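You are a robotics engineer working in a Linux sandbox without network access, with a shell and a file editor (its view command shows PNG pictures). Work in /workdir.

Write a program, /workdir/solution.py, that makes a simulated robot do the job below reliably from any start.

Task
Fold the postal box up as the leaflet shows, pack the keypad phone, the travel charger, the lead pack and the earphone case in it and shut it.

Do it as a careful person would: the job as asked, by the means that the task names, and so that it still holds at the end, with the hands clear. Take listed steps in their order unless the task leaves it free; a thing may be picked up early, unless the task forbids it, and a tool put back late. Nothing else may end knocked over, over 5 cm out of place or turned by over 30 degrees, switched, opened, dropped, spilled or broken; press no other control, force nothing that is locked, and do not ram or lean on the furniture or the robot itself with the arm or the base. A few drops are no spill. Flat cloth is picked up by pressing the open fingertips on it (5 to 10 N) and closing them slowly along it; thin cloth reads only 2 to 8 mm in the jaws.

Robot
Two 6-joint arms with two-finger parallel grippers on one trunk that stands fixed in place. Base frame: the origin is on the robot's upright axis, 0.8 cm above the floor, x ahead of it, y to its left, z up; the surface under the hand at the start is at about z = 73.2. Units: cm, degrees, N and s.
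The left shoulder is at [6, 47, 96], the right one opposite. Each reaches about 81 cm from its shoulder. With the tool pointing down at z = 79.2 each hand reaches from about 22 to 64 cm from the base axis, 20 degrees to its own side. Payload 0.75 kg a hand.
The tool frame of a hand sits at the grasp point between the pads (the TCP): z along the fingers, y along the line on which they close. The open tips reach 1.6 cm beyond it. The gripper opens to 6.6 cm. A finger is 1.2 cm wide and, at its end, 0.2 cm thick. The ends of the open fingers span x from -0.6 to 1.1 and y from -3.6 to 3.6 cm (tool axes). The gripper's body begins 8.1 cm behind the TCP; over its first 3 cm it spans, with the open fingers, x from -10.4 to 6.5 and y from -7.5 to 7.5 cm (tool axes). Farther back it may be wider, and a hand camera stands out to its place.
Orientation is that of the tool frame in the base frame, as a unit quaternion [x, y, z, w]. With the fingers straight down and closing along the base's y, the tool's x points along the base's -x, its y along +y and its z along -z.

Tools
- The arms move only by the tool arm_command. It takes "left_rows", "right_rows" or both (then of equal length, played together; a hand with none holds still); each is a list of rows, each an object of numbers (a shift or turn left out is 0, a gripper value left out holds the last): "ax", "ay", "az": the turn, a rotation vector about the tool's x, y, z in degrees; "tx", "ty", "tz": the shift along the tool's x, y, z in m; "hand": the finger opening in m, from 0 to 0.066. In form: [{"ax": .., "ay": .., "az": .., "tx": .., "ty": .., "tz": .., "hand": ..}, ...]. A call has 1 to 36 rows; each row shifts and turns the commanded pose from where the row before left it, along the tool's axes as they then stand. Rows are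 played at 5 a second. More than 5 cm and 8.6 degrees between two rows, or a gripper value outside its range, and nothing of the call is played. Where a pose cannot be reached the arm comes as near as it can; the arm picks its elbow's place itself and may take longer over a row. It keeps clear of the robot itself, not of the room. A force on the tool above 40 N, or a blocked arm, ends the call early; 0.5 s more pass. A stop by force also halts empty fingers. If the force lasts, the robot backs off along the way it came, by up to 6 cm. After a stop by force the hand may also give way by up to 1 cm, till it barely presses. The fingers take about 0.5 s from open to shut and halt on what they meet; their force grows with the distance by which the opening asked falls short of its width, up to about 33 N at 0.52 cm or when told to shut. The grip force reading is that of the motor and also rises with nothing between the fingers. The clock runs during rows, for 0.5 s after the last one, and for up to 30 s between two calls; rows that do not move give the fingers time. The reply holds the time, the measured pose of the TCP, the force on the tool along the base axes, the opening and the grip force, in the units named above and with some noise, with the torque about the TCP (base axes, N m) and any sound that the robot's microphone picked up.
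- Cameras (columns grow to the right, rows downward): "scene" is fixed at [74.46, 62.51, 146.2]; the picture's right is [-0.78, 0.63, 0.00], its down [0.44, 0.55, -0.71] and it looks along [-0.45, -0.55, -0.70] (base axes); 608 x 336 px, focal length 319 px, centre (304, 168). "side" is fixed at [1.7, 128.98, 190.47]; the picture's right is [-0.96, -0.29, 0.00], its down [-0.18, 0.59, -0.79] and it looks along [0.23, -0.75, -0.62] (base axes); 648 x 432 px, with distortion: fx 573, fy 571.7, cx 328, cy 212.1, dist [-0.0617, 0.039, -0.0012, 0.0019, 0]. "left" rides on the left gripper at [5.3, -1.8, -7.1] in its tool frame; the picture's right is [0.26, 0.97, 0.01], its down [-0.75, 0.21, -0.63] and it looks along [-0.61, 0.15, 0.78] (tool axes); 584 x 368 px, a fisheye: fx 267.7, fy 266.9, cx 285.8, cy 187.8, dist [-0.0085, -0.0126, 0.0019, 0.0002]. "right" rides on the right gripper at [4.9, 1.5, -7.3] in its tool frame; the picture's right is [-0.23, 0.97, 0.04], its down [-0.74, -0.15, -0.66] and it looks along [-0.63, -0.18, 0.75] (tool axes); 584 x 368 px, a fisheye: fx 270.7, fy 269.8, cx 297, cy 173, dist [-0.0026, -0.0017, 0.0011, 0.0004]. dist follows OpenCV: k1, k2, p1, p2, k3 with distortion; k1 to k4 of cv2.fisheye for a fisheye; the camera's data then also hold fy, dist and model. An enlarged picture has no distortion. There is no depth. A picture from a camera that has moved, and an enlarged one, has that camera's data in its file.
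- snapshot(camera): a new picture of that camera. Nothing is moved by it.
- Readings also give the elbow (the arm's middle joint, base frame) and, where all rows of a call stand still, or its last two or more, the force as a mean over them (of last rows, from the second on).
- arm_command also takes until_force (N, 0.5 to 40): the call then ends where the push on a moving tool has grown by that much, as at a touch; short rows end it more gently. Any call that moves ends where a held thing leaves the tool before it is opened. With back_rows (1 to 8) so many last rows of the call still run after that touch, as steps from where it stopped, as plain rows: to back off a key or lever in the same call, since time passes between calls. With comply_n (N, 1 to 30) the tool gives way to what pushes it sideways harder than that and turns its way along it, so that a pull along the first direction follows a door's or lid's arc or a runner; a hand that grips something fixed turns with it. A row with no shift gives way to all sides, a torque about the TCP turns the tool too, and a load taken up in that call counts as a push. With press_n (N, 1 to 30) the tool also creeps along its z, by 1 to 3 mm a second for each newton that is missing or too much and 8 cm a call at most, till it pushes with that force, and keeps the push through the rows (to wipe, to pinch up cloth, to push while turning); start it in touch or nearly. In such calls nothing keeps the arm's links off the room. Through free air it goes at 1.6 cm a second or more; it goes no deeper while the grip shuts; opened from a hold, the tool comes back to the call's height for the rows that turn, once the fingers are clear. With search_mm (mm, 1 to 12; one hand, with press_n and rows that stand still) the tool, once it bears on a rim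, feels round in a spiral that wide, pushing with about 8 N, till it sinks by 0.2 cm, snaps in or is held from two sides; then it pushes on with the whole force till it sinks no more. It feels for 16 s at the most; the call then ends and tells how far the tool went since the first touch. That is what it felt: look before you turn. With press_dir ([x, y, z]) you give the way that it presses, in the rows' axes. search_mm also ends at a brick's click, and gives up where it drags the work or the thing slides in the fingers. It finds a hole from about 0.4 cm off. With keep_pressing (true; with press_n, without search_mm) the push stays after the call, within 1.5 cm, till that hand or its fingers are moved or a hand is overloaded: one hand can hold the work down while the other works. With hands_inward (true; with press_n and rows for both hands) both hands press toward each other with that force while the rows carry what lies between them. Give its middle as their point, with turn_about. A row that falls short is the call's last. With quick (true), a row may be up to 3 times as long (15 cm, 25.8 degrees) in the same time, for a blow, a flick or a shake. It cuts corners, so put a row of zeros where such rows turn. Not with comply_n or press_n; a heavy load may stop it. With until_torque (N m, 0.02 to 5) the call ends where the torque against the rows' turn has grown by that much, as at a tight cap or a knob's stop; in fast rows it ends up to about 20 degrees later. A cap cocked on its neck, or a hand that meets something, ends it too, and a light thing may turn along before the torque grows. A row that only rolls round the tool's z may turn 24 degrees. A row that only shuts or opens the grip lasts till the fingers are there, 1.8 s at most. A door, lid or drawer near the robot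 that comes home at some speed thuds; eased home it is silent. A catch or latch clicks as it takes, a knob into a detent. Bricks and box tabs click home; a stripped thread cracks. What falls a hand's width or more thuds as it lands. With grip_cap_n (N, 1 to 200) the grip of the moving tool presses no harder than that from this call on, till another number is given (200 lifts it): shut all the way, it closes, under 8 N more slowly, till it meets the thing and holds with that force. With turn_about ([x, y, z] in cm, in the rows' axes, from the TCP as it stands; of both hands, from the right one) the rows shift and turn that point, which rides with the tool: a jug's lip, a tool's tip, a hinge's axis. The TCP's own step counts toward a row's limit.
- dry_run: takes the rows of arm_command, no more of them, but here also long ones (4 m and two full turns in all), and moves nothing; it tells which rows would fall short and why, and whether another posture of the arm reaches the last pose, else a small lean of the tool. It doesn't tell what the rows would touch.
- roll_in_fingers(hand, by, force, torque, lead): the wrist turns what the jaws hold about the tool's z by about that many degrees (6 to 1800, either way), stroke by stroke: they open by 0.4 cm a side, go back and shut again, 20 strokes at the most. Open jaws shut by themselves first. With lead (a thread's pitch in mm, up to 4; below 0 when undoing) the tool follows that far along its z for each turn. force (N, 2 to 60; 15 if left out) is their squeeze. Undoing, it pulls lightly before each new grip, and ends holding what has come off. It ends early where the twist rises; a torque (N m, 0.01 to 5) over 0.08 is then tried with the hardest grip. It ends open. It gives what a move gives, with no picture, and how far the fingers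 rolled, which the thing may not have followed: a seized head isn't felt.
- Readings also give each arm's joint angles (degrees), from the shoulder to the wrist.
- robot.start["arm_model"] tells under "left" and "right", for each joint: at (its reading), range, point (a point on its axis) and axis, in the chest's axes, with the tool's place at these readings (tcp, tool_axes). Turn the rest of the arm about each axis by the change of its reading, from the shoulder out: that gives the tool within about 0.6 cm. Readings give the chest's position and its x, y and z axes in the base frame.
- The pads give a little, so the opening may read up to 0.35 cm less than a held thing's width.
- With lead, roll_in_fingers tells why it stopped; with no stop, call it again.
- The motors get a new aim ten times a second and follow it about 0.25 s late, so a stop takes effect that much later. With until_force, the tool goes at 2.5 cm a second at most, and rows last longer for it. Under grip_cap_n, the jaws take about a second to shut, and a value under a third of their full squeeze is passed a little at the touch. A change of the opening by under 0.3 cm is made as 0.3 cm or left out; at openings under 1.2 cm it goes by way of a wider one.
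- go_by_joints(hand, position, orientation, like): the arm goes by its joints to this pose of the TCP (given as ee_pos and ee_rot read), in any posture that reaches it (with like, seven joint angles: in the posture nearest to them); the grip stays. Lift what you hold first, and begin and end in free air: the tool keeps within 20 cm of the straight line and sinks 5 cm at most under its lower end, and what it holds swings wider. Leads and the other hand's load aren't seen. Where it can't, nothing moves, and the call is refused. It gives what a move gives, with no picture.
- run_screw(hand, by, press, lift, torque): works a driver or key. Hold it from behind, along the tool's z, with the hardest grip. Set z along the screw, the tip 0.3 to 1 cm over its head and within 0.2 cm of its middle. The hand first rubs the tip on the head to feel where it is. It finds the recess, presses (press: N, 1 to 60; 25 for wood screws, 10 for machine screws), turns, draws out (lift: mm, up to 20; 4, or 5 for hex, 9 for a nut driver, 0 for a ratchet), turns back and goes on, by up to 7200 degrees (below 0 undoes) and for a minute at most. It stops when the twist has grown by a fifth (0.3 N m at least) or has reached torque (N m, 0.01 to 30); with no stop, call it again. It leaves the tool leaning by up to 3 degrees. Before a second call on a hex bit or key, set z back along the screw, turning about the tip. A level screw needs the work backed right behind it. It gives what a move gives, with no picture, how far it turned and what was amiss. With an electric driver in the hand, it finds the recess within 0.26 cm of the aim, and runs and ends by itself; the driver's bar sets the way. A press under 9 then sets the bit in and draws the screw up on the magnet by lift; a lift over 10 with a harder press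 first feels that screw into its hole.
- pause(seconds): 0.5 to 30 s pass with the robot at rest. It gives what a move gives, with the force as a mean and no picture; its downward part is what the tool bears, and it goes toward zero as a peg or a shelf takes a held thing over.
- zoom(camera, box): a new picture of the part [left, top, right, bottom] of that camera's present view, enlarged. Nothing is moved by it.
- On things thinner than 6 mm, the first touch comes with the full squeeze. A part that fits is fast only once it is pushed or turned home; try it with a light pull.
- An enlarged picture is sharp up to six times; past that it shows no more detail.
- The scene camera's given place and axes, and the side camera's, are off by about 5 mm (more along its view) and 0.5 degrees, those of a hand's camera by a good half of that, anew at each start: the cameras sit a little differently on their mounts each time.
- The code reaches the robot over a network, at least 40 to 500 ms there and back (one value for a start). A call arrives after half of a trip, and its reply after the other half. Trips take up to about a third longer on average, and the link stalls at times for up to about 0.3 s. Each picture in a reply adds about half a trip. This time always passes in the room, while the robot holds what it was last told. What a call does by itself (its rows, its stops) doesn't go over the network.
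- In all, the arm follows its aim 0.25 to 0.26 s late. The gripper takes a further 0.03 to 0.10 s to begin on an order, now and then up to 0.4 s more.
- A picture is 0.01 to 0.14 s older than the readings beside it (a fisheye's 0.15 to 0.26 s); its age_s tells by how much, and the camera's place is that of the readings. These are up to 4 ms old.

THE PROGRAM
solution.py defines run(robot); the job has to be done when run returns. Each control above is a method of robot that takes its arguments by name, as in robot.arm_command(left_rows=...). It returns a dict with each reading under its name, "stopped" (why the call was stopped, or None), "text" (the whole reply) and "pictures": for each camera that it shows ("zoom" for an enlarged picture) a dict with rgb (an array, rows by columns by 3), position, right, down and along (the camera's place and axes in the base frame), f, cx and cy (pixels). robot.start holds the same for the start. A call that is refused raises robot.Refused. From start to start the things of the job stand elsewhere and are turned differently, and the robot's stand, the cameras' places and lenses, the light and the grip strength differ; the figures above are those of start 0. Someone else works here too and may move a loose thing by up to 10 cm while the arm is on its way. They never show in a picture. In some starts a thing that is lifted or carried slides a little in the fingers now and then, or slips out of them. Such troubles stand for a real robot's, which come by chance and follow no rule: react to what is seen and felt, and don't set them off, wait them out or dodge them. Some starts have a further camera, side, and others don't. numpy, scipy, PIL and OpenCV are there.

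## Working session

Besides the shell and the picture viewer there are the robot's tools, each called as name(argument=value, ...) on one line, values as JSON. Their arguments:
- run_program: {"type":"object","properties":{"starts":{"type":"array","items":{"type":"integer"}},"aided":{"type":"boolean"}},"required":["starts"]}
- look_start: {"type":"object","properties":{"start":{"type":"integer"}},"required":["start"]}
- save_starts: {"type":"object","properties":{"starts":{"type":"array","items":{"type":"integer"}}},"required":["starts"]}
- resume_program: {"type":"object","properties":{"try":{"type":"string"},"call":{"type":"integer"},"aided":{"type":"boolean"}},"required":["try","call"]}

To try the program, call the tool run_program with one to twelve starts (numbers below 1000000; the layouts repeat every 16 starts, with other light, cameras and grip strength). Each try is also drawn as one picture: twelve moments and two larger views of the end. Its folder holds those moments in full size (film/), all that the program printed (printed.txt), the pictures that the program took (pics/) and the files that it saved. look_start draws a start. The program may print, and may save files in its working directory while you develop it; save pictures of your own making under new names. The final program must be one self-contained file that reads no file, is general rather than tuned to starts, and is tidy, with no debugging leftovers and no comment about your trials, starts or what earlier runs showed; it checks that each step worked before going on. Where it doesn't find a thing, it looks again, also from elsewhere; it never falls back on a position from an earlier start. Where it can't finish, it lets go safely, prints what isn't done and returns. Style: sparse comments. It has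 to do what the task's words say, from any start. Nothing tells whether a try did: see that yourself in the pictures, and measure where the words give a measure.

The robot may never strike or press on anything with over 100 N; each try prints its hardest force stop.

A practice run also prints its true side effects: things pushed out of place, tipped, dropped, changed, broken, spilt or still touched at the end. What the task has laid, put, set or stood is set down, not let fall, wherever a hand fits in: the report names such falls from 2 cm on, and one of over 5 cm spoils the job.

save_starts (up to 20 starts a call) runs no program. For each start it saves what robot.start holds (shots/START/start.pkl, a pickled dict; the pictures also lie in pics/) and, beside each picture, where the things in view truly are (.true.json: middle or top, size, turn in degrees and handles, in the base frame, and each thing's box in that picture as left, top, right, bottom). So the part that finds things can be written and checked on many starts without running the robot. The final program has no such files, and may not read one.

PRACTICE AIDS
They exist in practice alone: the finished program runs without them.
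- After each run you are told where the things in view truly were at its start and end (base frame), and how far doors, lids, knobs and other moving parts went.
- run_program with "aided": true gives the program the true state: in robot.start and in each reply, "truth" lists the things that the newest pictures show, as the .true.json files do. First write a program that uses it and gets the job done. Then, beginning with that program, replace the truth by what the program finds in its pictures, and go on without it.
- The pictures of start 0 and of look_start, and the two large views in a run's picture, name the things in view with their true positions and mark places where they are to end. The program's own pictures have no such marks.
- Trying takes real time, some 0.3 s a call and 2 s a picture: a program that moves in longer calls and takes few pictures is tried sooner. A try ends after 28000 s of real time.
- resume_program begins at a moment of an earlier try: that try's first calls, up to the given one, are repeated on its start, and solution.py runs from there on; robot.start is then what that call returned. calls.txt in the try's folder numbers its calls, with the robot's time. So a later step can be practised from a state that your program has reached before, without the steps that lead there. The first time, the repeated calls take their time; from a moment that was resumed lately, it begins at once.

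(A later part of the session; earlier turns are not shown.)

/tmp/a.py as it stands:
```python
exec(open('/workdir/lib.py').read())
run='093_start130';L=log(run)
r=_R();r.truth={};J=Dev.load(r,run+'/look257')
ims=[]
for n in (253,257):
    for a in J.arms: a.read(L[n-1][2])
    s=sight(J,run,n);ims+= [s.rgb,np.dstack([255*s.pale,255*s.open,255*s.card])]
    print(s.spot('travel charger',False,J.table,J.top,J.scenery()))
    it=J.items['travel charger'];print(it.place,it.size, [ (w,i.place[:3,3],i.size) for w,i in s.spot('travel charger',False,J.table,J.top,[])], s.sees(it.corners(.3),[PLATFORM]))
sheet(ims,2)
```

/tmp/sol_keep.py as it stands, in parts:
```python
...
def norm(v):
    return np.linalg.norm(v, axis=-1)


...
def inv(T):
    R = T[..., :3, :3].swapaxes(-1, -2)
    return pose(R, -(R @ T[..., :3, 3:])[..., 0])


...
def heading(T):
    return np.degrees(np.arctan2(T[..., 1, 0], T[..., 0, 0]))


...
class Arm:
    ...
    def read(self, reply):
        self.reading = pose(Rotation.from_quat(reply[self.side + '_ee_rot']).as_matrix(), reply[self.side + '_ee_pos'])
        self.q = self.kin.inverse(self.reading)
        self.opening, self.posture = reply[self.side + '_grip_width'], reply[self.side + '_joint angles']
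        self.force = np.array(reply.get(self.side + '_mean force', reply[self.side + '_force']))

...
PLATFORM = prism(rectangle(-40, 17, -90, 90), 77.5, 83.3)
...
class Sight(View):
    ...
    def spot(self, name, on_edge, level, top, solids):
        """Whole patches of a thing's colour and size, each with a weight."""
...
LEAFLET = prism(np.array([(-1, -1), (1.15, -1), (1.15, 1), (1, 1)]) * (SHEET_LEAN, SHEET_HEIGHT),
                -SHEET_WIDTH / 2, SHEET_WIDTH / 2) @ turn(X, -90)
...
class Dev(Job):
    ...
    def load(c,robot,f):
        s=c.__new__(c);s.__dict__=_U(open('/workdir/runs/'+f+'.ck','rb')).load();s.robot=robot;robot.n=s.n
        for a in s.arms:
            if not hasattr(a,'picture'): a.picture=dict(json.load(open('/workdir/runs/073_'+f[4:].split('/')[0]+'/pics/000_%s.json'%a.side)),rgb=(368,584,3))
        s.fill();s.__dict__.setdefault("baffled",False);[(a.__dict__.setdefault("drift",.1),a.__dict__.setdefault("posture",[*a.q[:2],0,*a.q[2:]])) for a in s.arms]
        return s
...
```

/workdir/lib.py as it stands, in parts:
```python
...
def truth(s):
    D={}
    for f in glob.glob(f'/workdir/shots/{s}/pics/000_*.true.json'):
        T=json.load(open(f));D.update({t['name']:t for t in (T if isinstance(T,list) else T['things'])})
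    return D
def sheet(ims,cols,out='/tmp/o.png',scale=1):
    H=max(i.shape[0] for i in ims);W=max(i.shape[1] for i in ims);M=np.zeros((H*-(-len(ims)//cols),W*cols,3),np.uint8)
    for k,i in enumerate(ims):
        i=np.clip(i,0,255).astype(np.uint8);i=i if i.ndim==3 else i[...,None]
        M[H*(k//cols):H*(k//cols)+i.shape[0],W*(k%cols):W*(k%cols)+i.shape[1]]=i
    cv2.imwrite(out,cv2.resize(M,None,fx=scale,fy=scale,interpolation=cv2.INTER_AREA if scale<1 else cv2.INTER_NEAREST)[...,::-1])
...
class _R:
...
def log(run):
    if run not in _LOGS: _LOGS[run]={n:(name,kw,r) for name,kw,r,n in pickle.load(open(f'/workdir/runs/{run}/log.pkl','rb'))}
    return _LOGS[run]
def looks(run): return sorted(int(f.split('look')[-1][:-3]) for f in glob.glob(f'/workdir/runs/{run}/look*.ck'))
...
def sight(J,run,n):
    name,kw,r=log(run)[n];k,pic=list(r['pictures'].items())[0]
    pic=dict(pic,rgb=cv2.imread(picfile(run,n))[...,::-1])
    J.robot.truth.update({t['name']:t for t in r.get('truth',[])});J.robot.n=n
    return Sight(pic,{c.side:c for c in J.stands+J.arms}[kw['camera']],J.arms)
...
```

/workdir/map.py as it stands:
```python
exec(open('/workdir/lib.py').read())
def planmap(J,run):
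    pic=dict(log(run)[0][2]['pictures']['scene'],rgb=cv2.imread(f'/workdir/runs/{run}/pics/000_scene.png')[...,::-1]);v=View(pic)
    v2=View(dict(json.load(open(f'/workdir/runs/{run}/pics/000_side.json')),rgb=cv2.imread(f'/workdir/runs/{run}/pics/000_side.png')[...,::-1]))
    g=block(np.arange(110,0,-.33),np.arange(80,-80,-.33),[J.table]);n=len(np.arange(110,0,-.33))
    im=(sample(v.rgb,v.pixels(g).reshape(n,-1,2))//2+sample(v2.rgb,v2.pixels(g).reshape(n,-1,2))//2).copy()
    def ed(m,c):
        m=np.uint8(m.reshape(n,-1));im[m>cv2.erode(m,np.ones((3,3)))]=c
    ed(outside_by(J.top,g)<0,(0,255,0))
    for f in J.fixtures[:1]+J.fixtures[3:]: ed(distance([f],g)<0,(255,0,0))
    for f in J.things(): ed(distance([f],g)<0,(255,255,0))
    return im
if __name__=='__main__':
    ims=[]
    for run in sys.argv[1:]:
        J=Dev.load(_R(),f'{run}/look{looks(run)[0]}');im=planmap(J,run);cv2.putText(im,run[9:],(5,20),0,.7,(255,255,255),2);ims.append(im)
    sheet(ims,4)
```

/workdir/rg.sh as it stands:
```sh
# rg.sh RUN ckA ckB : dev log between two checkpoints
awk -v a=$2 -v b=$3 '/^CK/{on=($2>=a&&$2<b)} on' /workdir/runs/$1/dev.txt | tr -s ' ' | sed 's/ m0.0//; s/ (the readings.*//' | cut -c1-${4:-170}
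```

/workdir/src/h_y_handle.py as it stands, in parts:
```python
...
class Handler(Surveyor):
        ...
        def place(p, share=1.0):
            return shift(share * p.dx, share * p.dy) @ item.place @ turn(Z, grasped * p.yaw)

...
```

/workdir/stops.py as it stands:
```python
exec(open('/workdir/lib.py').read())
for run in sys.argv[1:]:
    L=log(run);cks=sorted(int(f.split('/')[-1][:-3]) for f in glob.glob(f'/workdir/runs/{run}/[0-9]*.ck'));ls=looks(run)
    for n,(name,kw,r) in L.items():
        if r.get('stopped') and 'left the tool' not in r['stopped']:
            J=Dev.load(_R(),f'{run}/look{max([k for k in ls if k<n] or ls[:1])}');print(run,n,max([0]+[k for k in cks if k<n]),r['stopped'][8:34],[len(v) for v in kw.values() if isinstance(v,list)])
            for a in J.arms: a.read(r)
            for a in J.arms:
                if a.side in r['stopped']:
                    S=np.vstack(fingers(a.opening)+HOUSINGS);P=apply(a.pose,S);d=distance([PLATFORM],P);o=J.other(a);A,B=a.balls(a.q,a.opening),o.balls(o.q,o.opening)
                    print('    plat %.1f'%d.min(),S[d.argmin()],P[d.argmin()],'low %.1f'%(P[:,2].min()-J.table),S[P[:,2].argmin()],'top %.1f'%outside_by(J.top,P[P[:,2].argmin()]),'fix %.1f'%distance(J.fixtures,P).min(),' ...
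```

View /tmp/o.png

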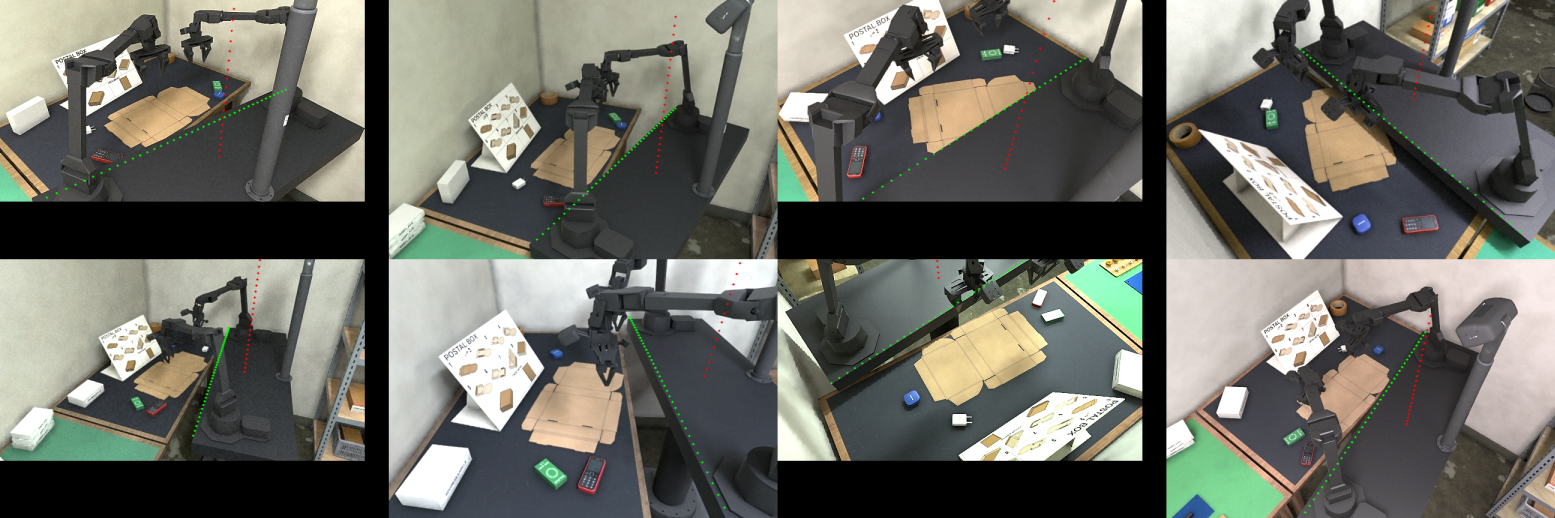

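```bash
cd /workdir; sed -i "s/J.top,\[\])/J.top,[PLATFORM])/" /tmp/a.py; python3 /tmp/a.py
```

```text
[(np.float64(60.55359949211611), <__main__.Item object at 0x7f30c8b21f30>)]
[[ 0.79 -0.62  0.   25.35]
 [ 0.62  0.79  0.   26.21]
 [ 0.    0.    1.   73.82]
 [ 0.    0.    0.    1.  ]] [6.58 3.89 2.1 ] [(np.float64(60.55359949211611), array([25.35, 26.21, 73.82]), array([6.58, 3.89, 2.1 ]))] [ True  True  True  True]
[]
[[ 0.79 -0.62  0.   25.35]
 [ 0.62  0.79  0.   26.21]
 [ 0.    0.    1.   73.82]
 [ 0.    0.    0.    1.  ]] [6.58 3.89 2.1 ] [] [ True  True  True  True]
```

View /tmp/o.png

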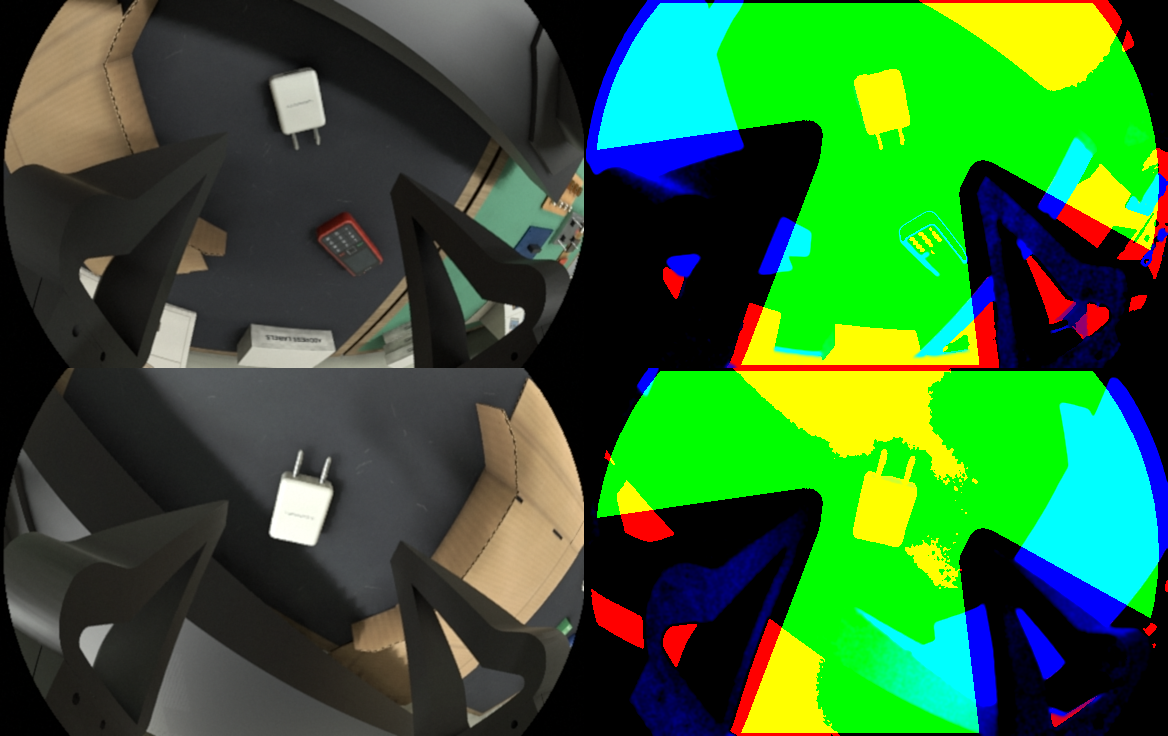

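```bash
cd /workdir; grep -n "charger" runs/093_start135/dev.txt | head; bash rg.sh 093_start135 904 2000 | grep -v "^ \. " | tail -22; cat > /tmp/a.py <<'E'
exec(open('/workdir/lib.py').read())
run='093_start135';L=log(run)
r=_R();r.truth={};J=Dev.load(r,run+'/look%d'%looks(run)[-1]);print(looks(run)[-1],max(L));it=J.items['travel charger'];print(it.place[:3,3],it.size)
ims=[]
for n in [n for n in L if n>looks(run)[-1]+8 and L[n][2]['pictures']][:9]:
    k=max(m for m in L if m<n and 'left_ee_pos' in L[m][2])
    for a in J.arms: a.read(L[k][2])
    s=sight(J,run,n);im=s.rgb.copy();m=np.uint8(s.pale>.5);im[m>cv2.erode(m,np.ones((3,3)))]=(255,0,0);ims+=[im]
    print(n,[ (w,i.place[:3,3],i.size) for w,i in s.spot('travel charger',False,J.table,J.top,[PLATFORM])],r.truth.get('travel charger',{}).get('centre'))
sheet(ims,3,scale=.75)
E
python3 /tmp/a.py
```

```text
247:  item 910 travel charger calls 2 err [-0.2 -0.1] 0 [-0.  -0.5] box [18.3 22.2] tilt 0
266:the travel charger is not to be found
270:the travel charger is not to be found
274:the travel charger is not to be found
278:the travel charger is not to be found
 item 978 lead pack calls 2 err [-0.2 0.2] 0 [0.3 0.4] box [ 18.3 -53.7] tilt 0
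CK 978 Put lead pack t=1594
 plan along=0.0 pitch=0.0 spin=0.0 flip=0.0 fault=0.0 score=0.0 right
 transfer 978 lead pack [ 31. -56.1] -> [41.1 -1.3] along=0.0 pitch=0.0 spin=0.0 flip=0.0 fault=0.0 score=0.0 right
 look 998 [45.9 -1.4] -34.0 d0.21 ag0.55 UNSURE wing-=91/86!
 look 1001 [45.9 -1.5] -34.0 d0.23 ag0.60 wing-=91/86!
 look 1011 [45.8 -1.4] -34.0 d0.19 ag0.64 wing-=91/86!
 item 1013 lead pack calls 2 err [0.1 0.1] 0 [0.2 0.4] box [-3.9 -2.8] tilt 0
the travel charger is not to be found
 item 1098 earphone case calls 2 err [-0.1 0.2] 0 [-0.4 -0.3] box [6.1 3.7] tilt 0
 item 1100 keypad phone calls 2 err [0. 0.2] 0 [0.2 0.4] box [-3.7 4.6] tilt 0
 item 1102 lead pack calls 2 err [0.1 0.2] 0 [0.2 0.4] box [-3.8 -2.9] tilt 0
the travel charger is not to be found
 item 1186 earphone case calls 2 err [-0.3 -0.1] 1 [-0.6 -0.8] box [6.1 4. ] tilt 0
 item 1188 keypad phone calls 2 err [-0.1 -0. ] -1 [-0.1 0.3] box [-3.7 4.9] tilt 0
 item 1190 lead pack calls 2 err [0. 0.1] 0 [0.2 0.3] box [-3.9 -2.8] tilt 0
the travel charger is not to be found
 item 1290 earphone case calls 18 err [-0.3 -0.1] 1 [-0.6 -0.7] box [6.2 4.1] tilt 0
 item 1292 keypad phone calls 2 err [-0.2 -0. ] -1 [-0.1 0.3] box [-3.7 4.9] tilt 0
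 item 1294 lead pack calls 2 err [-0.1 -0. ] 0 [0. 0.4] box [-3.9 -2.6] tilt 0
the travel charger is not to be found
not done: pack, shut lid
1007 1376
[56.62 31.68 74.64] [5.79 3.36 2.1 ]
1016 [] [61.7, 7.0, 75.7]
1017 [(np.float64(7.0356780260201255), array([52.32, -0.29, 74.64]), array([4.53, 2.99, 2.1 ]))] [61.7, 7.0, 75.7]
1018 [] [61.7, 7.0, 75.7]
1019 [] [61.7, 7.0, 75.7]
1020 [] [61.7, 7.0, 75.7]
1022 [] [61.7, 7.0, 75.7]
1025 [(np.float64(7.5706402548506295), array([52.34, -0.33, 74.64]), array([4.66, 2.91, 2.1 ]))] [61.7, 7.0, 75.7]
1026 [] [61.7, 7.0, 75.7]
1027 [] [61.7, 7.0, 75.7]
```

View /tmp/o.png

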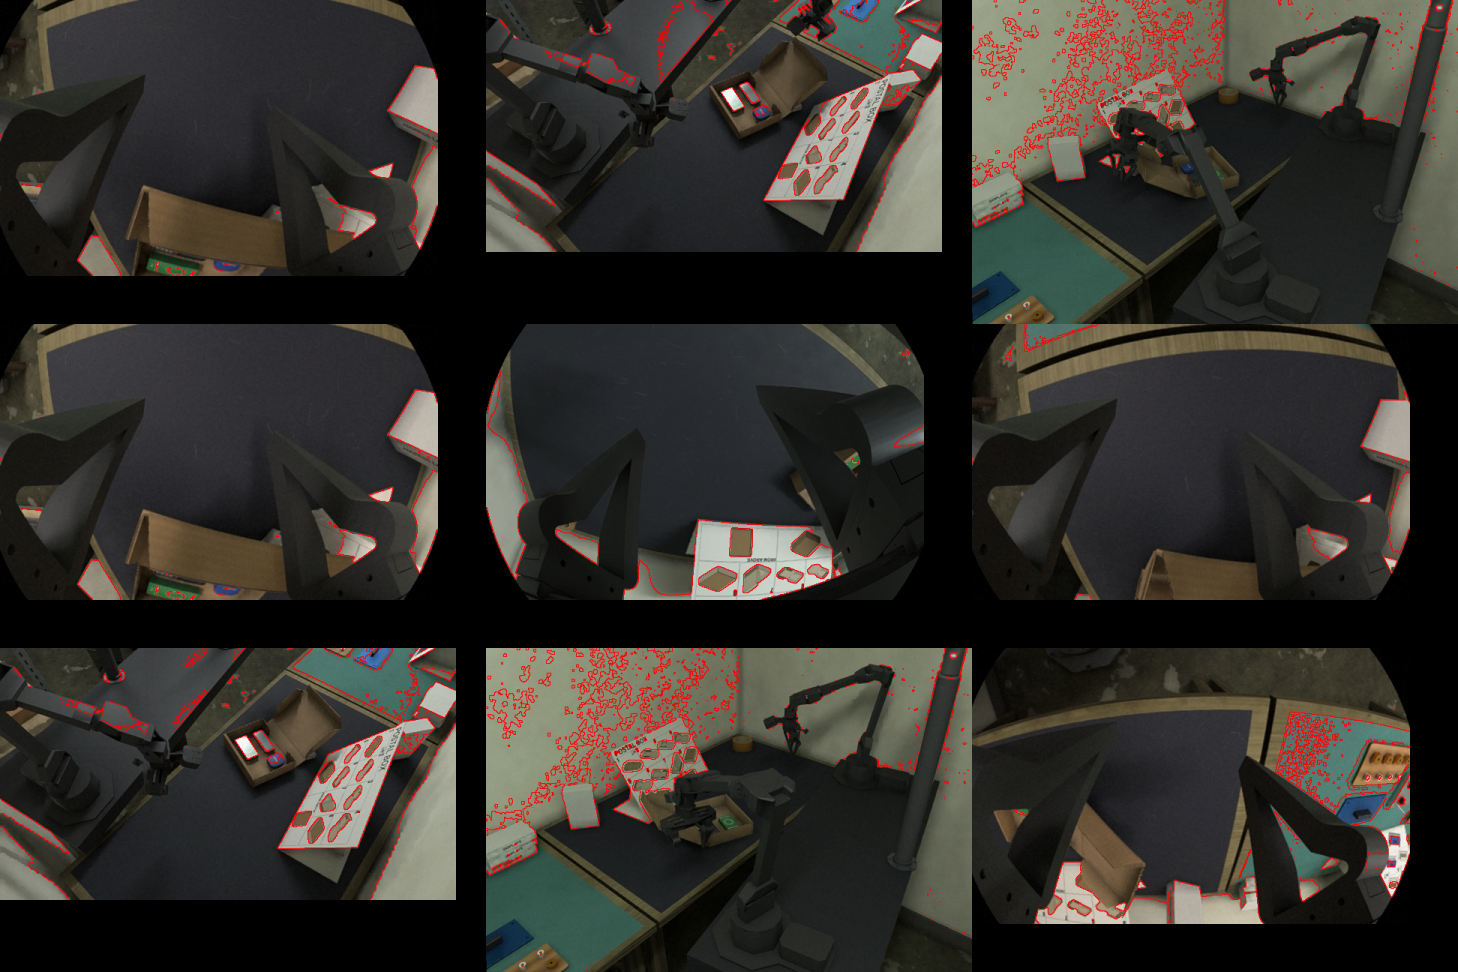

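```bash
cd /workdir; bash rg.sh 093_start135 904 978 | grep -v "^ \. " ; cat > /tmp/a.py <<'E'
exec(open('/workdir/lib.py').read())
run='093_start135';L=log(run);last=None
for n in L:
    for t in L[n][2].get('truth',[]):
        if t['name']=='travel charger' and (last is None or norm(np.subtract(t['centre'],last))>.5): last=t['centre'];print(n,last,t['yaw'])
last=None
for n in looks(run):
    J=Dev.load(_R(),run+'/look%d'%n);c=J.items['travel charger'].place[:2,3]
    if last is None or norm(c-last)>.6: print('est',n,c,J.box.place[:2,3],heading(J.box.place));last=c
print(inv(np.linalg.lstsq(LEAFLET,J.fixtures[0],rcond=None)[0]), {k:v.place[:2,3] for k,v in J.items.items()})
E
python3 /tmp/a.py; python3 map.py 093_start135 093_start130 093_start137 093_start132
```

```text
CK 904 Put keypad phone t=1481
 place [ 42.3 -14.3] -2.0 -> [46.1 -1.2] -34.0 fault 0.1
 item 910 travel charger calls 2 err [-0.2 -0.1] 0 [-0. -0.5] box [18.3 22.2] tilt 0
 look 928 [ 42.3 -14.2] -2.0 d0.20 ag0.73 
 look 941 [45.9 -1.4] -34.0 d0.17 ag0.59 
 item 943 keypad phone calls 2 err [0.1 0.2] 0 [0.3 0.3] box [-19.6 15.7] tilt 0
 plan along=0.0 pitch=1.9 spin=180.0 flip=180.0 fault=0.0 score=0.0 left
 transfer 943 keypad phone [38.4 22.6] -> [45. 4.5] along=0.0 pitch=1.9 spin=180.0 flip=180.0 fault=0.0 score=0.0 left
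 look 962 [45.8 -1.3] -34.0 d0.05 ag0.52 UNSURE wing-=91/86!
 look 964 [45.9 -1.4] -34.0 d0.12 ag0.56 wing-=91/86!
 look 974 [45.8 -1.4] -34.0 d0.11 ag0.58 wing-=91/86!
 item 976 keypad phone calls 2 err [0.1 0.2] 0 [0.1 0.4] box [-3.6 4.5] tilt 0
 item 978 lead pack calls 2 err [-0.2 0.2] 0 [0.3 0.4] box [ 18.3 -53.7] tilt 0
0 [61.0, 7.6, 75.7] 135.0
916 [61.4, 7.2, 75.7] 135.0
est 154 [60.91  8.3 ] [40.7  -4.52] 176.6269216704033
est 525 [61.85  7.54] [40.15 -7.14] -175.73696403708865
est 616 [60.8   8.07] [42.26 -7.09] 166.49848515589235
est 924 [56.62 31.68] [ 42.34 -14.31] -1.5220074685972902
[[ 1.    0.06  0.   67.22]
 [-0.06  1.   -0.   -9.3 ]
 [ 0.    0.    1.   74.64]
 [ 0.    0.    0.    1.  ]] {'keypad phone': array([45.36,  4.44]), 'lead pack': array([41.21, -1.71]), 'earphone case': array([52.98, -1.78]), 'travel charger': array([56.62, 31.68])}
```

View /tmp/o.png

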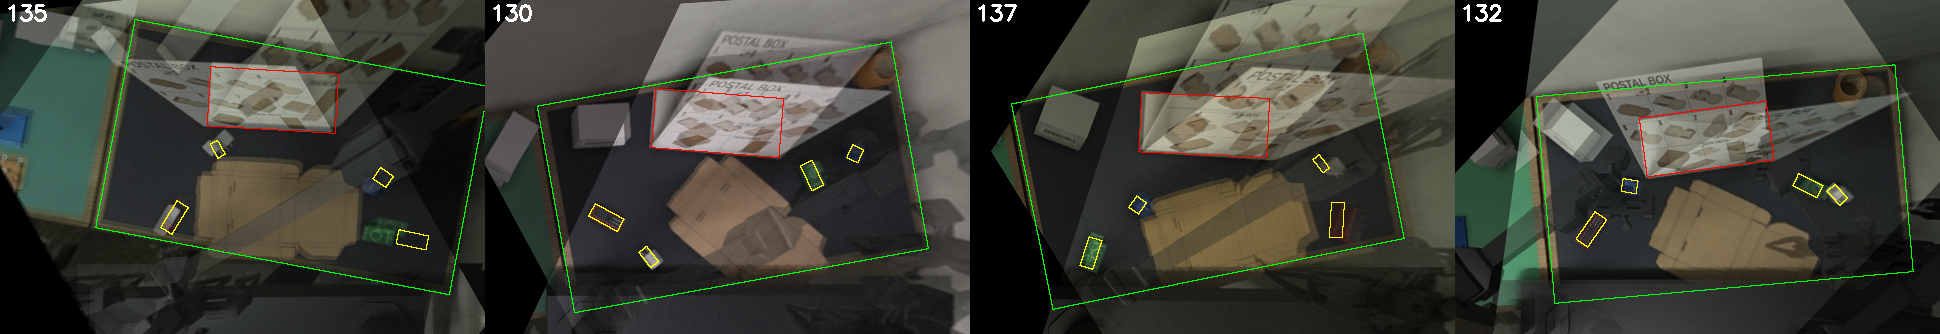

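```bash
cd /workdir; cat > /tmp/a.py <<'E'
exec(open('/workdir/lib.py').read())
run='093_start135';L=log(run)
from scipy.spatial.transform import Rotation as Ro
for n in range(910,925):
    name,kw,r=L[n]
    if 'left_ee_pos' in r:
        R=Ro.from_quat(r['left_ee_rot']).as_matrix()
        print(n,name,[len(v) for k,v in kw.items() if 'rows' in k],np.array(r['left_ee_pos']),R[:,2],R[:,1],r['left_force'],r['left_grip_width'],r['stopped'],[t['centre'] for t in r.get('truth',[]) if t['name']=='travel charger'])
E
python3 /tmp/a.py; cat src/d_arm.py src/e_rig.py
```

```text
911 arm_command [19] [58.15 12.77 92.05] [ 0.46  0.2  -0.86] [ 0.59 -0.8   0.13] [-17.6, 15.0, -2.8] 6.6 None [[61.0, 7.6, 75.7]]
912 go_by_joints [] [58.15 12.77 92.05] [ 0.46  0.2  -0.86] [ 0.59 -0.8   0.13] [-18.2, 14.6, -2.3] 6.6 None [[61.0, 7.6, 75.7]]
913 arm_command [17] [58.12 12.19 82.3 ] [ 0.25 -0.54 -0.8 ] [0.95 0.28 0.1 ] [3.1, -1.3, 3.9] 0.0 None [[61.0, 7.6, 75.7]]
914 arm_command [4] [59.51  9.08 77.74] [ 0.25 -0.53 -0.81] [0.95 0.28 0.11] [-14.0, 9.0, 6.2] 0.0 None [[61.3, 7.3, 75.7]]
915 arm_command [1] [59.63  8.8  77.95] [ 0.26 -0.54 -0.8 ] [0.95 0.28 0.11] [2.3, -0.1, -4.8] 0.0 None [[61.3, 7.2, 75.7]]
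916 arm_command [1] [59.8   8.7  78.31] [ 0.26 -0.54 -0.8 ] [0.95 0.28 0.12] [0.8, 1.3, -5.6] 0.0 None [[61.4, 7.2, 75.7]]
917 arm_command [3] [60.44  8.01 78.26] [ 0.27 -0.55 -0.79] [0.95 0.29 0.13] [-16.0, 10.2, 5.6] 0.0 None [[61.5, 7.0, 75.7]]
918 arm_command [2] [60.43  8.01 78.26] [ 0.27 -0.54 -0.8 ] [0.95 0.28 0.13] [-9.6, 5.5, 7.7] 0.0 None [[61.5, 7.0, 75.8]]
919 arm_command [31] [55.17 32.32 77.19] [ 0.22 -0.54 -0.82] [0.96 0.25 0.1 ] [11.4, -2.7, -8.1] 0.0 None [[61.7, 7.0, 75.7]]
920 arm_command [2] [55.42 32.07 77.75] [ 0.23 -0.55 -0.8 ] [0.96 0.26 0.1 ] [4.6, -1.9, -7.0] 0.0 None [[61.7, 7.0, 75.7]]
921 arm_command [5] [53.97 36.2  83.47] [ 0.24 -0.55 -0.8 ] [0.96 0.27 0.1 ] [11.0, -0.9, -6.2] 0.0 None [[61.7, 7.0, 75.7]]
922 arm_command [13] [32.23 36.53 94.71] [ 0.04  0.06 -1.  ] [0.55 0.83 0.07] [8.6, -1.7, 0.8] 6.6 None [[61.7, 7.0, 75.7]]
923 go_by_joints [] [32.18 36.56 94.63] [ 0.03  0.05 -1.  ] [0.55 0.83 0.06] [1.8, 0.9, 3.6] 6.6 None [[61.7, 7.0, 75.7]]
924 arm_command [21] [32.17 36.56 94.62] [ 0.03  0.05 -1.  ] [0.55 0.83 0.06] [0.8, -0.3, 4.3] 6.6 None [[61.7, 7.0, 75.7]]


TIP_Z, WIDE = 1.65, 6.6
FINGER_CUTS = np.array([(TIP_Z, -0.22, 0.78, 0.0, 0.17), (-3.0, -2.0, 1.85, 0.48, 2.25), (-4.8, -2.7, 2.8, 0.66, 2.7),
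                        (-7.2, -2.0, 2.0, 0.75, 2.75)])


def finger_points():
    rows = []
    for z in (TIP_Z, 0.9, 0.1, -0.9, -1.9, -3.0, -4.0, -4.8, -6.0, -7.2):
        x0, x1, y0, y1 = (np.interp(-z, -FINGER_CUTS[:, 0], column) for column in FINGER_CUTS.T[1:])
        rows.append(block((x0, x1), (y0, y1), [z]))
    return np.vstack(rows)


FINGER = finger_points()
HOUSINGS = [block((-1.85, 1.85), np.linspace(-7.5, 7.5, 7), (-7.2, -10)),
            block((-11, -8, -5, -2), (-2.7, 0, 2.7), (-9.5, -14)),
            block((3.5, 6.5), (-3.3, 0, 3.3), (-7, -9.5)),
            block((-3.5, 3.5), (-3.5, 3.5), (-11, -14, -17, -20, -23))]
HAND_BALLS = np.array([(0, y, -8.6, 2.3) for y in (-6, -3, 0, 3, 6)] + [(-8.3, 0, -11.8, 3.7), (-4, 0, -11.8, 3.5),
                      (4.7, 0, -8.3, 3.0), (0, 0, -12, 4.2), (0, 0, -16, 4.2)])
FINGER_BALLS = np.array([(0.3, 0.3, 0.9, 0.9), (0.1, 0.9, -1.3, 1.6), (0, 1.6, -4.5, 2.6)])


def fingers(opening):
    one = FINGER + (0, opening / 2, 0)
    return [one, one * (1, -1, 1)]


def wrench(force, lever=np.zeros(3)):
    return np.concatenate(np.broadcast_arrays(force, np.cross(lever, force)), -1)


class Arm:
    """One arm: maps between its readings and the true tool pose, and makes up for its soft joints."""

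    FRICTION = np.array([0.25, 0.58, 0.3, 0.15, 0.08, 0.33])
    STIFFNESS = np.array([43, 265, 227, 10, 37, 10.4]) * 100
    MOST_GIVE = 5.8
    SPREAD = np.repeat((0.4, 0.006, 0.7, 2.0, 0.35, 0.005), 3)
    EASY = np.array([(-40, 115), (-45, 62), (34, 150), (-120, 120), (16, 112), (-163, 163)], float)

    def __init__(self, start, side):
        self.side, self.sign = side, 1 if side == 'left' else -1
        self.kin = Kinematics(start, side)
        self.errors, self.gains = np.zeros(18), np.ones(3)
        self.read(start)
        self.picture = start['pictures'][side]
        self.camera = inv(self.reading) @ View(self.picture).T
        self.asked = self.opening
        self.engaged, self.load, self.drift = False, None, 0
        self.restart()

    def read(self, reply):
        self.reading = pose(Rotation.from_quat(reply[self.side + '_ee_rot']).as_matrix(), reply[self.side + '_ee_pos'])
        self.q = self.kin.inverse(self.reading)
        self.opening, self.posture = reply[self.side + '_grip_width'], reply[self.side + '_joint angles']
        self.force = np.array(reply.get(self.side + '_mean force', reply[self.side + '_force']))

    def restart(self):
        self.command, self.aim = self.reading, self.q
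        self.push = self.way = self.strain = self.bias = np.zeros(6)

    def mount(self, errors=None):
        errors = self.errors if errors is None else errors
        return pose(p=self.kin.shoulder) @ twist(errors) @ pose(p=-self.kin.shoulder)

    def true_pose(self, q, errors=None):
        errors = self.errors if errors is None else errors
        return self.mount(errors) @ self.kin.forward(q + errors[..., 6:12])

    def camera_pose(self, q, errors=None):
        errors = self.errors if errors is None else errors
        return self.true_pose(q, errors) @ self.camera @ twist(errors[..., 12:])

    def joints(self, T):
        return self.kin.inverse(inv(self.mount()) @ T) - self.errors[6:12]

    @property
    def pose(self):
        return self.true_pose(self.q)

    @property
    def goal(self):
        return self.true_pose(self.aim)

    def awkward(self, q):
        return 0.15 * (short_of(q, self.EASY[:, 0]) + short_of(self.EASY[:, 1], q)).sum(-1)

    def balls(self, q, opening):
        T, _, joints = self.kin.chain(q + self.errors[6:12])
        one = FINGER_BALLS + (0, opening / 2, 0, 0)
        hand = np.vstack([one, one * (1, -1, 1, 1), HAND_BALLS])
        t = np.linspace(0, 1, 7)[:, None]
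        links = [joints[..., a:a + 1, :] * (1 - t) + joints[..., b:b + 1, :] * t for a, b in ((4, 2), (2, 1))]
        centres = np.concatenate([apply(T, hand[:, :3])] + links, -2)
        return apply(self.mount(), centres), np.r_[hand[:, 3], [4.0] * 7, [5.5] * 7]

    def give(self, q, push):
        """How far the joints, and the tool with them, yield under a push."""
        J = self.kin.jacobian(q)
        strain = (J * push[..., None, :]).sum(-1) / self.STIFFNESS
        return np.degrees(strain), norm((J[..., :3] * strain[..., None]).sum(-2))

    def order(self, q, push, opening):
        """The pose to command so that the joints come to q against their friction and a push."""
        strain, far = self.give(q, push)
        strain = strain * self.MOST_GIVE / max(far, self.MOST_GIVE)
        self.way = np.clip(self.way + (q - self.aim) / 0.08 + (strain - self.strain) / 0.4, -1, 1)
        self.aim, self.push, self.strain = q, push, strain
        if opening is not None:
            self.asked = opening = min(max(float(opening), 0.0), WIDE)
        low, high = self.kin.limits.T
        return self.kin.forward(np.clip(q + strain + self.way * self.FRICTION + self.bias, low + 0.7, high - 0.7)), opening

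    def divided(self, orders):
        here, pieces = self.command, []
        for there, opening in orders:
            far, wide = gap(here, there)
            count = int(max(far / 4.6, wide / 8.2)) + 1
            pieces += [(blend(here, there, i / count), None) for i in range(1, count)] + [(there, opening)]
            here = there
        return pieces

    def rows(self, orders, count):
        rows = []
        for there, opening in orders[:count]:
            step, self.command = inv(self.command) @ there, there
            values = [*step[:3, 3] / 100, *np.degrees(rotvec(step[:3, :3]))] + ([] if opening is None else [round(opening / 100, 5)])
            rows.append(dict(zip(('tx', 'ty', 'tz', 'ax', 'ay', 'az', 'hand'), map(float, values))))
        return rows + [{'tx': 0.0}] * (count - len(rows))


PLATFORM = prism(rectangle(-40, 17, -90, 90), 77.5, 83.3)


class Rig:
    """Both arms, what stands around them, and the moves that they can make."""

    def __init__(self, robot):
        self.robot = robot
        self.arms = [Arm(robot.start, side) for side in SIDES]
        self.reply = robot.start
        self.random = np.random.default_rng(1)
        self.box = None
        self.table = 74.0
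        self.top = rectangle(30, 60, -50, 50)
        self.fixtures, self.walls = [], []
        self.items, self.packed = {}, set()
        self.heard, self.baffled = '', False

    def other(self, arm):
        return self.arms[1 - self.arms.index(arm)]

    def send(self, tracks, rest=0, **options):
        """Plays each arm's list of (joints, push, opening)."""
        orders = {arm: [arm.order(*step) for step in track + track[-1:] * rest] for arm, track in tracks.items()}
        while any(orders.values()):
            orders = {arm: arm.divided(order) for arm, order in orders.items()}
            count = min(max(map(len, orders.values())), 36)
            self.reply = self.robot.arm_command(**{arm.side + '_rows': arm.rows(order, count) for arm, order in orders.items()},
                                                **options)
            lines, stop = self.reply['text'].split('\n'), self.reply['stopped']
            self.heard += ''.join(line for line in lines if 'click' in line)
            for arm in self.arms:
                arm.read(self.reply)
                short = stop or any('short by' in line and line.startswith(arm.side) for line in lines)
                arm.drift += 1 if short else 0.002 * (arm in orders)
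            if stop and 'left the tool' in stop and not any(arm.load for arm in self.arms):
                # A wall that folds away from a finger counts as lost, too.
                count = int(re.search(r'\d+|$', stop)[0] or count)
                for arm in self.arms:
                    orders[arm], arm.command = orders.get(arm, [])[count:] or [(arm.command, arm.asked)], arm.reading
                continue
            if stop:
                for arm in self.arms:
                    arm.restart()
                raise Failed(stop)
            orders = {arm: order[count:] for arm, order in orders.items()}

    def track(self, arm, poses, push=None, opening=None, step=1.5, angle=5.0):
        """Straight pieces through the poses; push and opening are one value or one for each pose."""
        poses = np.reshape(poses, (-1, 4, 4))
        pushes = np.broadcast_to(arm.push if push is None else push, (len(poses), 6))
        openings = np.broadcast_to(opening, len(poses))
        here, load, track = arm.goal, arm.push, []
        for there, new, width in zip(poses, pushes, openings):
            far, wide = gap(here, there)
            count = int(max(far / step, wide / angle, np.abs(arm.give(arm.aim, new - load)[0]).max() / 1.5)) + 1
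            for t in np.arange(1, count + 1) / count:
                track.append((arm.joints(blend(here, there, t)), load + t * (new - load), width))
            here, load = there, new
        return track

    def move(self, arm, poses, push=None, opening=None, step=1.5, angle=5.0, **options):
        self.send({arm: self.track(arm, poses, push, opening, step, angle)}, **options)

    def jaws(self, arm, opening, rest=1, **options):
        self.send({arm: [(arm.aim, arm.push, opening)]}, rest, **options)

    def settle(self, arm, within=0.12, tries=2):
        for _ in range(tries):
            far, wide = gap(arm.pose, arm.goal)
            if far < within and wide < 4 * within:
                break
            miss = np.clip(arm.aim - arm.q, -1.5, 1.5)
            arm.bias, arm.way = arm.bias + 0.65 * miss, np.clip(arm.way + miss / 0.15, -1, 1)
            self.send({arm: [(arm.aim, arm.push, None)]})

    def things(self, but=None):
        return [item.solid for item in self.items.values() if item is not but]

    def scenery(self):
        return self.fixtures + [PLATFORM] + self.box.solids(None, self.box.place)

    def hand_cost(self, arm, T, opening, panels, frame=np.eye(4), room=-0.15, but=None):
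        """How far a hand's pose is from easy reach and free room; the fingers may come within room."""
        q = arm.joints(T)
        shape = np.vstack(fingers(opening) + HOUSINGS)
        margin = np.clip(room + 0.2 * (-0.5 - shape[:, 2]), room, max(room, 1.0))
        pts = apply(T, shape)
        low = pts[..., 2].reshape(-1, len(shape)).min(0) < self.table + 13
        cost = arm.awkward(q) + short_of(pts[..., 2] - self.table, margin).max(-1)
        cost += short_of(distance([PLATFORM], pts[..., low, :]), 1.8).max(-1, initial=0)
        cost += short_of(distance(self.things(but), pts[..., low, :]), 0.6).max(-1, initial=0)
        cost += short_of(distance(self.fixtures + self.walls, pts), 1.8).max(-1)
        cost += 2 * short_of(distance(panels, apply(inv(frame) @ T, shape)), margin).max(-1)
        return cost, q

    @staticmethod
    def crowding(first, second):
        apart = norm(first[0][..., :, None, :] - second[0][..., None, :, :]) - first[1][:, None] - second[1]
        return short_of(apart, 2.0).max((-1, -2))

    def search(self, cost_of, ranges, rounds=22, size=48, hint=None):
        """The cheapest values by differential evolution; a range is (low, liked, high) or a pair of choices."""
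        low, liked, high = (np.array([r[i] for r in ranges.values()], float) for i in (0, -2, -1))
        free = np.array([len(r) == 3 for r in ranges.values()])
        draw = self.random

        def rated(batch):
            batch = np.where(free, np.clip(batch, low, high), np.where(abs(batch - low) < abs(batch - high), low, high))
            fault = cost_of(SimpleNamespace(**dict(zip(ranges, batch.T))))
            return np.c_[fault + 0.5 * (free * ((batch - liked) / (high - low)) ** 2).sum(1), fault, batch]

        anywhere = draw.uniform(low, high, (4 * size, len(low)))
        batch = np.where(free, liked + (anywhere - liked) * draw.uniform(0.2, 1, (4 * size, 1)), anywhere)
        batch[0] = [getattr(hint, name, value) for name, value in zip(ranges, liked)]
        kept = rated(batch)
        kept = kept[np.argsort(kept[:, 0])[:size]]
        for _ in range(rounds):
            own = kept[:, 2:]
            good, first, second = (own[draw.integers(0, count, size)] for count in (size // 6, size, size))
            mixed = own + draw.uniform(0.4, 0.9, (size, 1)) * (good - own + first - second)
            tried = rated(np.where(draw.random(own.shape) < 0.8, mixed, own))
            kept = np.where(tried[:, :1] < kept[:, :1], tried, kept)
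            kept = kept[np.argsort(kept[:, 0])]
        return SimpleNamespace(**dict(zip(ranges, kept[0, 2:])), fault=kept[0, 1], score=kept[0, 0])

    def route_cost(self, arm, corners, opening):
        """The hand trails and cuts corners, so it needs more room the farther it is from the route's ends."""
        t = np.linspace(0, 1, 11)[:, None]
        q = np.concatenate([a[..., None, :] * (1 - t) + b[..., None, :] * t for a, b in zip(corners, corners[1:])], -2)
        T, other = arm.true_pose(q), self.other(arm)
        away = np.minimum(*(norm((T - T[..., [end], :, :])[..., :3, 3]) for end in (0, -1)))
        pts = apply(T, np.vstack([finger[::3] for finger in fingers(opening)] + HOUSINGS))
        room = np.minimum(distance(self.scenery() + self.things() + self.walls, pts), pts[..., 2] - self.table).min(-1)
        crowding = self.crowding(arm.balls(q, opening), other.balls(other.aim, other.opening))
        return (short_of(room, np.minimum(1.2 + 0.3 * away, 4.5)) ** 2 / 4 + crowding).sum(-1)

    def route(self, arm, goal, opening):
        """The corners of a way in joint angles, and how far it is from free."""
        way, fault = [goal], self.route_cost(arm, np.linspace(arm.aim, goal, 4), opening)
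        for _ in range(3):
            if fault < 0.05:
                break
            T = arm.true_pose(arm.aim + np.sort(self.random.uniform(0, 1, (2, 30, 1)), 0) * (goal - arm.aim))
            aside = self.random.uniform((-12, -12, 0), (6, 12, 20), (30, 3)) * self.random.uniform(0.4, 1, (2, 30, 1))
            corners = np.array(np.broadcast_arrays(arm.aim, *arm.joints(pose(p=aside) @ T), goal))
            faults = self.route_cost(arm, corners, opening) + 100 * arm.awkward(corners[1:3]).sum(0)
            best = np.argmin(faults + 0.002 * norm(np.diff(corners, axis=0)).sum(0))
            if faults[best] < 0.9 * fault:
                way, fault = list(corners[1:, best]), faults[best]
        return way, fault

    def realign(self, arm):
        """The robot's commanded pose drifts from the one reckoned here, most where a row falls short; this sets it anew."""
        with suppress(self.robot.Refused):
            arm.read(self.robot.go_by_joints(hand=arm.side, position=arm.reading[:3, 3].tolist(), like=arm.posture,
                                             orientation=Rotation.from_matrix(arm.reading[:3, :3]).as_quat().tolist()))
            arm.restart()
            arm.drift = 0

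    def travel(self, arm, T, opening=None, rest=0):
        """Goes through free air to a pose."""
        goal, width, other = arm.joints(T), arm.opening if opening is None else opening, self.other(arm)
        if arm.drift >= 1 and not other.engaged:
            self.realign(arm)
        corners, fault = self.route(arm, goal, width)
        if fault > 0.3 and not other.engaged and gap(other.goal, self.home(other))[0] > 2 and gap(T, self.home(arm))[0] > 2:
            self.park(other)
            corners, fault = self.route(arm, goal, width)
        track = []
        for a, b in zip([arm.aim] + corners, corners):
            poses = arm.kin.forward(np.linspace(a, b, 9))
            far, wide = np.max([gap(A, B) for A, B in zip(poses, poses[1:])], 0) * 8
            count = int(max(far / 4.0, wide / 7.5, np.abs(b - a).max() / 10)) + 2
            steps = np.minimum(np.minimum(np.arange(count), np.arange(count)[::-1]) + 1, 2)
            track += [(a + (b - a) * t, np.zeros(6), opening) for t in np.cumsum(steps) / steps.sum()]
        self.send({arm: track}, rest)

    def home(self, arm):
        return pose(rot(Z, -30 * arm.sign) @ DOWN, (32, 36 * arm.sign, 95))

    def park(self, arm):
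        self.travel(arm, self.home(arm), WIDE, rest=1)
```

```bash
cd /workdir; bash rg.sh 093_start137 1017 1119 200| grep -v "^ \. .*flap" ; python3 stops.py 093_start137 | cut -c1-250; ls runs/093_start137/film
```

```text
CK 1017 Sweep flap 122 t=2085
 plan along=-0.5 pitch=3.2 lean=-30.6 last_lean=-14.3 spin=180.0 hx=0.2 hy=18.8 hturn=65.0 hlean=22.0 hpitch=-12.5 fault=0.0 score=0.2 right
 look 1030 [38.1 12.6] 176.0 d0.08 ag0.82 wing+=108/92!
 . 1035 e [ 0.5 -0.8 0. ] w 6.59 box [ 0.2 -0.7 0.2] 0 1 
 . 1037 e [-0.1 0.1 0.3] w 6.37 box [ 0.4 -1. 0.2] 1 1 
 look 1040 [37.8 13.7] 176.0 d0.05 ag0.84 flap=36/35 wing+=108/92!
 look 1056 [38. 13.8] 176.0 d0.14 ag0.87 flap=67/66 wing+=108/92!
DONE fold_lid_edges 1056 t=2145
CK 1056 Lid back 120 t=2145
 plan along=0.5 pitch=0.8 lean=-43.5 last_lean=-44.0 spin=180.0 hx=-1.4 hy=-0.3 hturn=-93.5 hlean=-6.7 hpitch=26.1 fault=0.0 score=0.1 right
 look 1068 [38. 13.8] 176.0 d0.17 ag0.79 
 . 1073 e [ 0.3 -0.7 0.2] w 6.59 box [ 0.2 -0.1 -0. ] 0 0 
 . 1074 back 48/40 lid 0/13 e [ 1.3 -1. -0.2] w 6.59 box [ 0.2 -0.1 -0. ] 0 0 
 . 1076 e [ 0. 0.1 -0. ] w 6.56 box [ 0.2 -0.1 -0. ] 0 0 
 look 1079 [37.9 13.9] 176.0 d0.09 ag0.84 UNSURE back=21/nan lid=-12/-0!
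 look 1082 [37.9 13.8] 176.0 d0.12 ag0.73 back=2/nan lid=13/-0!
 . 1087 back 12/nan lid 13/2 e [ 0.1 0.1 -0.4] w 6.56 box [ 0.1 -0.1 -0. ] 0 0 
 . 1088 back 32/36 lid 13/8 e [ 0.3 -0. -0.3] w 6.56 m0.9 box [ 0.1 -0.1 -0. ] 0 0 
 . 1089 back 52/54 lid 13/11 e [ 0.4 -0.1 -0.3] w 6.59 m1.3 box [ 0.1 -0.1 -0. ] 0 0 
 . 1090 back 72/74 lid 13/11 e [ 0.5 0. -0.6] w 6.56 m1.2 box [ 0.1 -0.1 -0. ] 0 0 
 . 1091 back 90/92 lid 15/7 e [ 0.3 0.7 -0.1] w 6.66 m1.3 box [-0.1 -0.5 -0. ] 0 0 
trying again: stopped in row 3 (right hand): the force on the tool passed its limit at 40 N
 look 1097 [39. 20.4] 173.0 d2.49 ag0.51 UNSURE back=5/37! lid=44/-0!
 look 1100 [39.4 22.3] 173.0 d0.59 ag0.61 UNSURE back=43/37! lid=-7/-0! wing+=108/92!
 look 1103 [39.4 22.9] 173.0 d0.13 ag0.84 back=37/37 lid=-1/-0 wing+=108/92!
DONE raise_back_wall 1103 t=2242
 item 1105 earphone case calls 2 err [-0.1 0. ] 0 [-0.4 -0.1] box [-12.6 -10.8] tilt 0
CK 1105 Put earphone case t=2250
 plan along=-0.6 pitch=-17.1 spin=0.0 flip=0.0 fault=0.1 score=0.2 left
 transfer 1105 earphone case [53.2 32.2] -> [32.9 20. ] along=-0.6 pitch=-17.1 spin=0.0 flip=0.0 fault=0.1 score=0.2 left
trying again: stopped in row 3 (left hand): the force on the tool passed its limit at 40 N
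 look 1116 [39.7 22.4] 177.0 d0.25 ag0.86 
 item 1119 earphone case calls 3 err [0. 0.2] 1 [-0.2 -0.6] box [-13.3 -10.7] tilt 0
093_start137 1092 1056 in row 3 (right hand): the [6, 6]
    plat 15.8 [ 6.5 -3.3 -7. ] [30.38  2.9  99.12] low 17.5 [-0.22 -3.48  1.65] top -20.0 fix 23.5 other 6.6 [55. 39. 61. 26. 49. 47.] Kz 3
093_start137 1113 1105 in row 3 (left hand): the  [4]
    plat 29.9 [-11.    2.7  -9.5] [46.86 34.25 93.07] low 4.4 [0.78 3.45 1.65] top -29.8 fix 4.5 other 55.6 [ 20.  52.  57.  -5.  84. 164.] Kz 8
093_start137 1128 1119 in row 4 (left hand): the  [4]
    plat 28.1 [-11.    2.7  -9.5] [45.12 35.84 91.66] low 4.5 [0.78 3.45 1.65] top -29.4 fix 6.2 other 56.6 [ 18.  44.  71.  -3.  68. 164.] Kz 8
093_start137 1153 1144 in row 3 (left hand): the  [3]
    plat 28.8 [ 6.5 -3.3 -9.5] [45.83 34.69 85.8 ] low -0.1 [0.78 3.45 1.65] top -26.2 fix 3.8 other 57.8 [ 17.  41.  86.   2.  49. -26.] Kz 8
00_0s.png
01_54s.png
02_161s.png
03_259s.png
04_526s.png
05_798s.png
06_1103s.png
07_1326s.png
08_1717s.png
09_2072s.png
10_2462s.png
11_2521s.png
```

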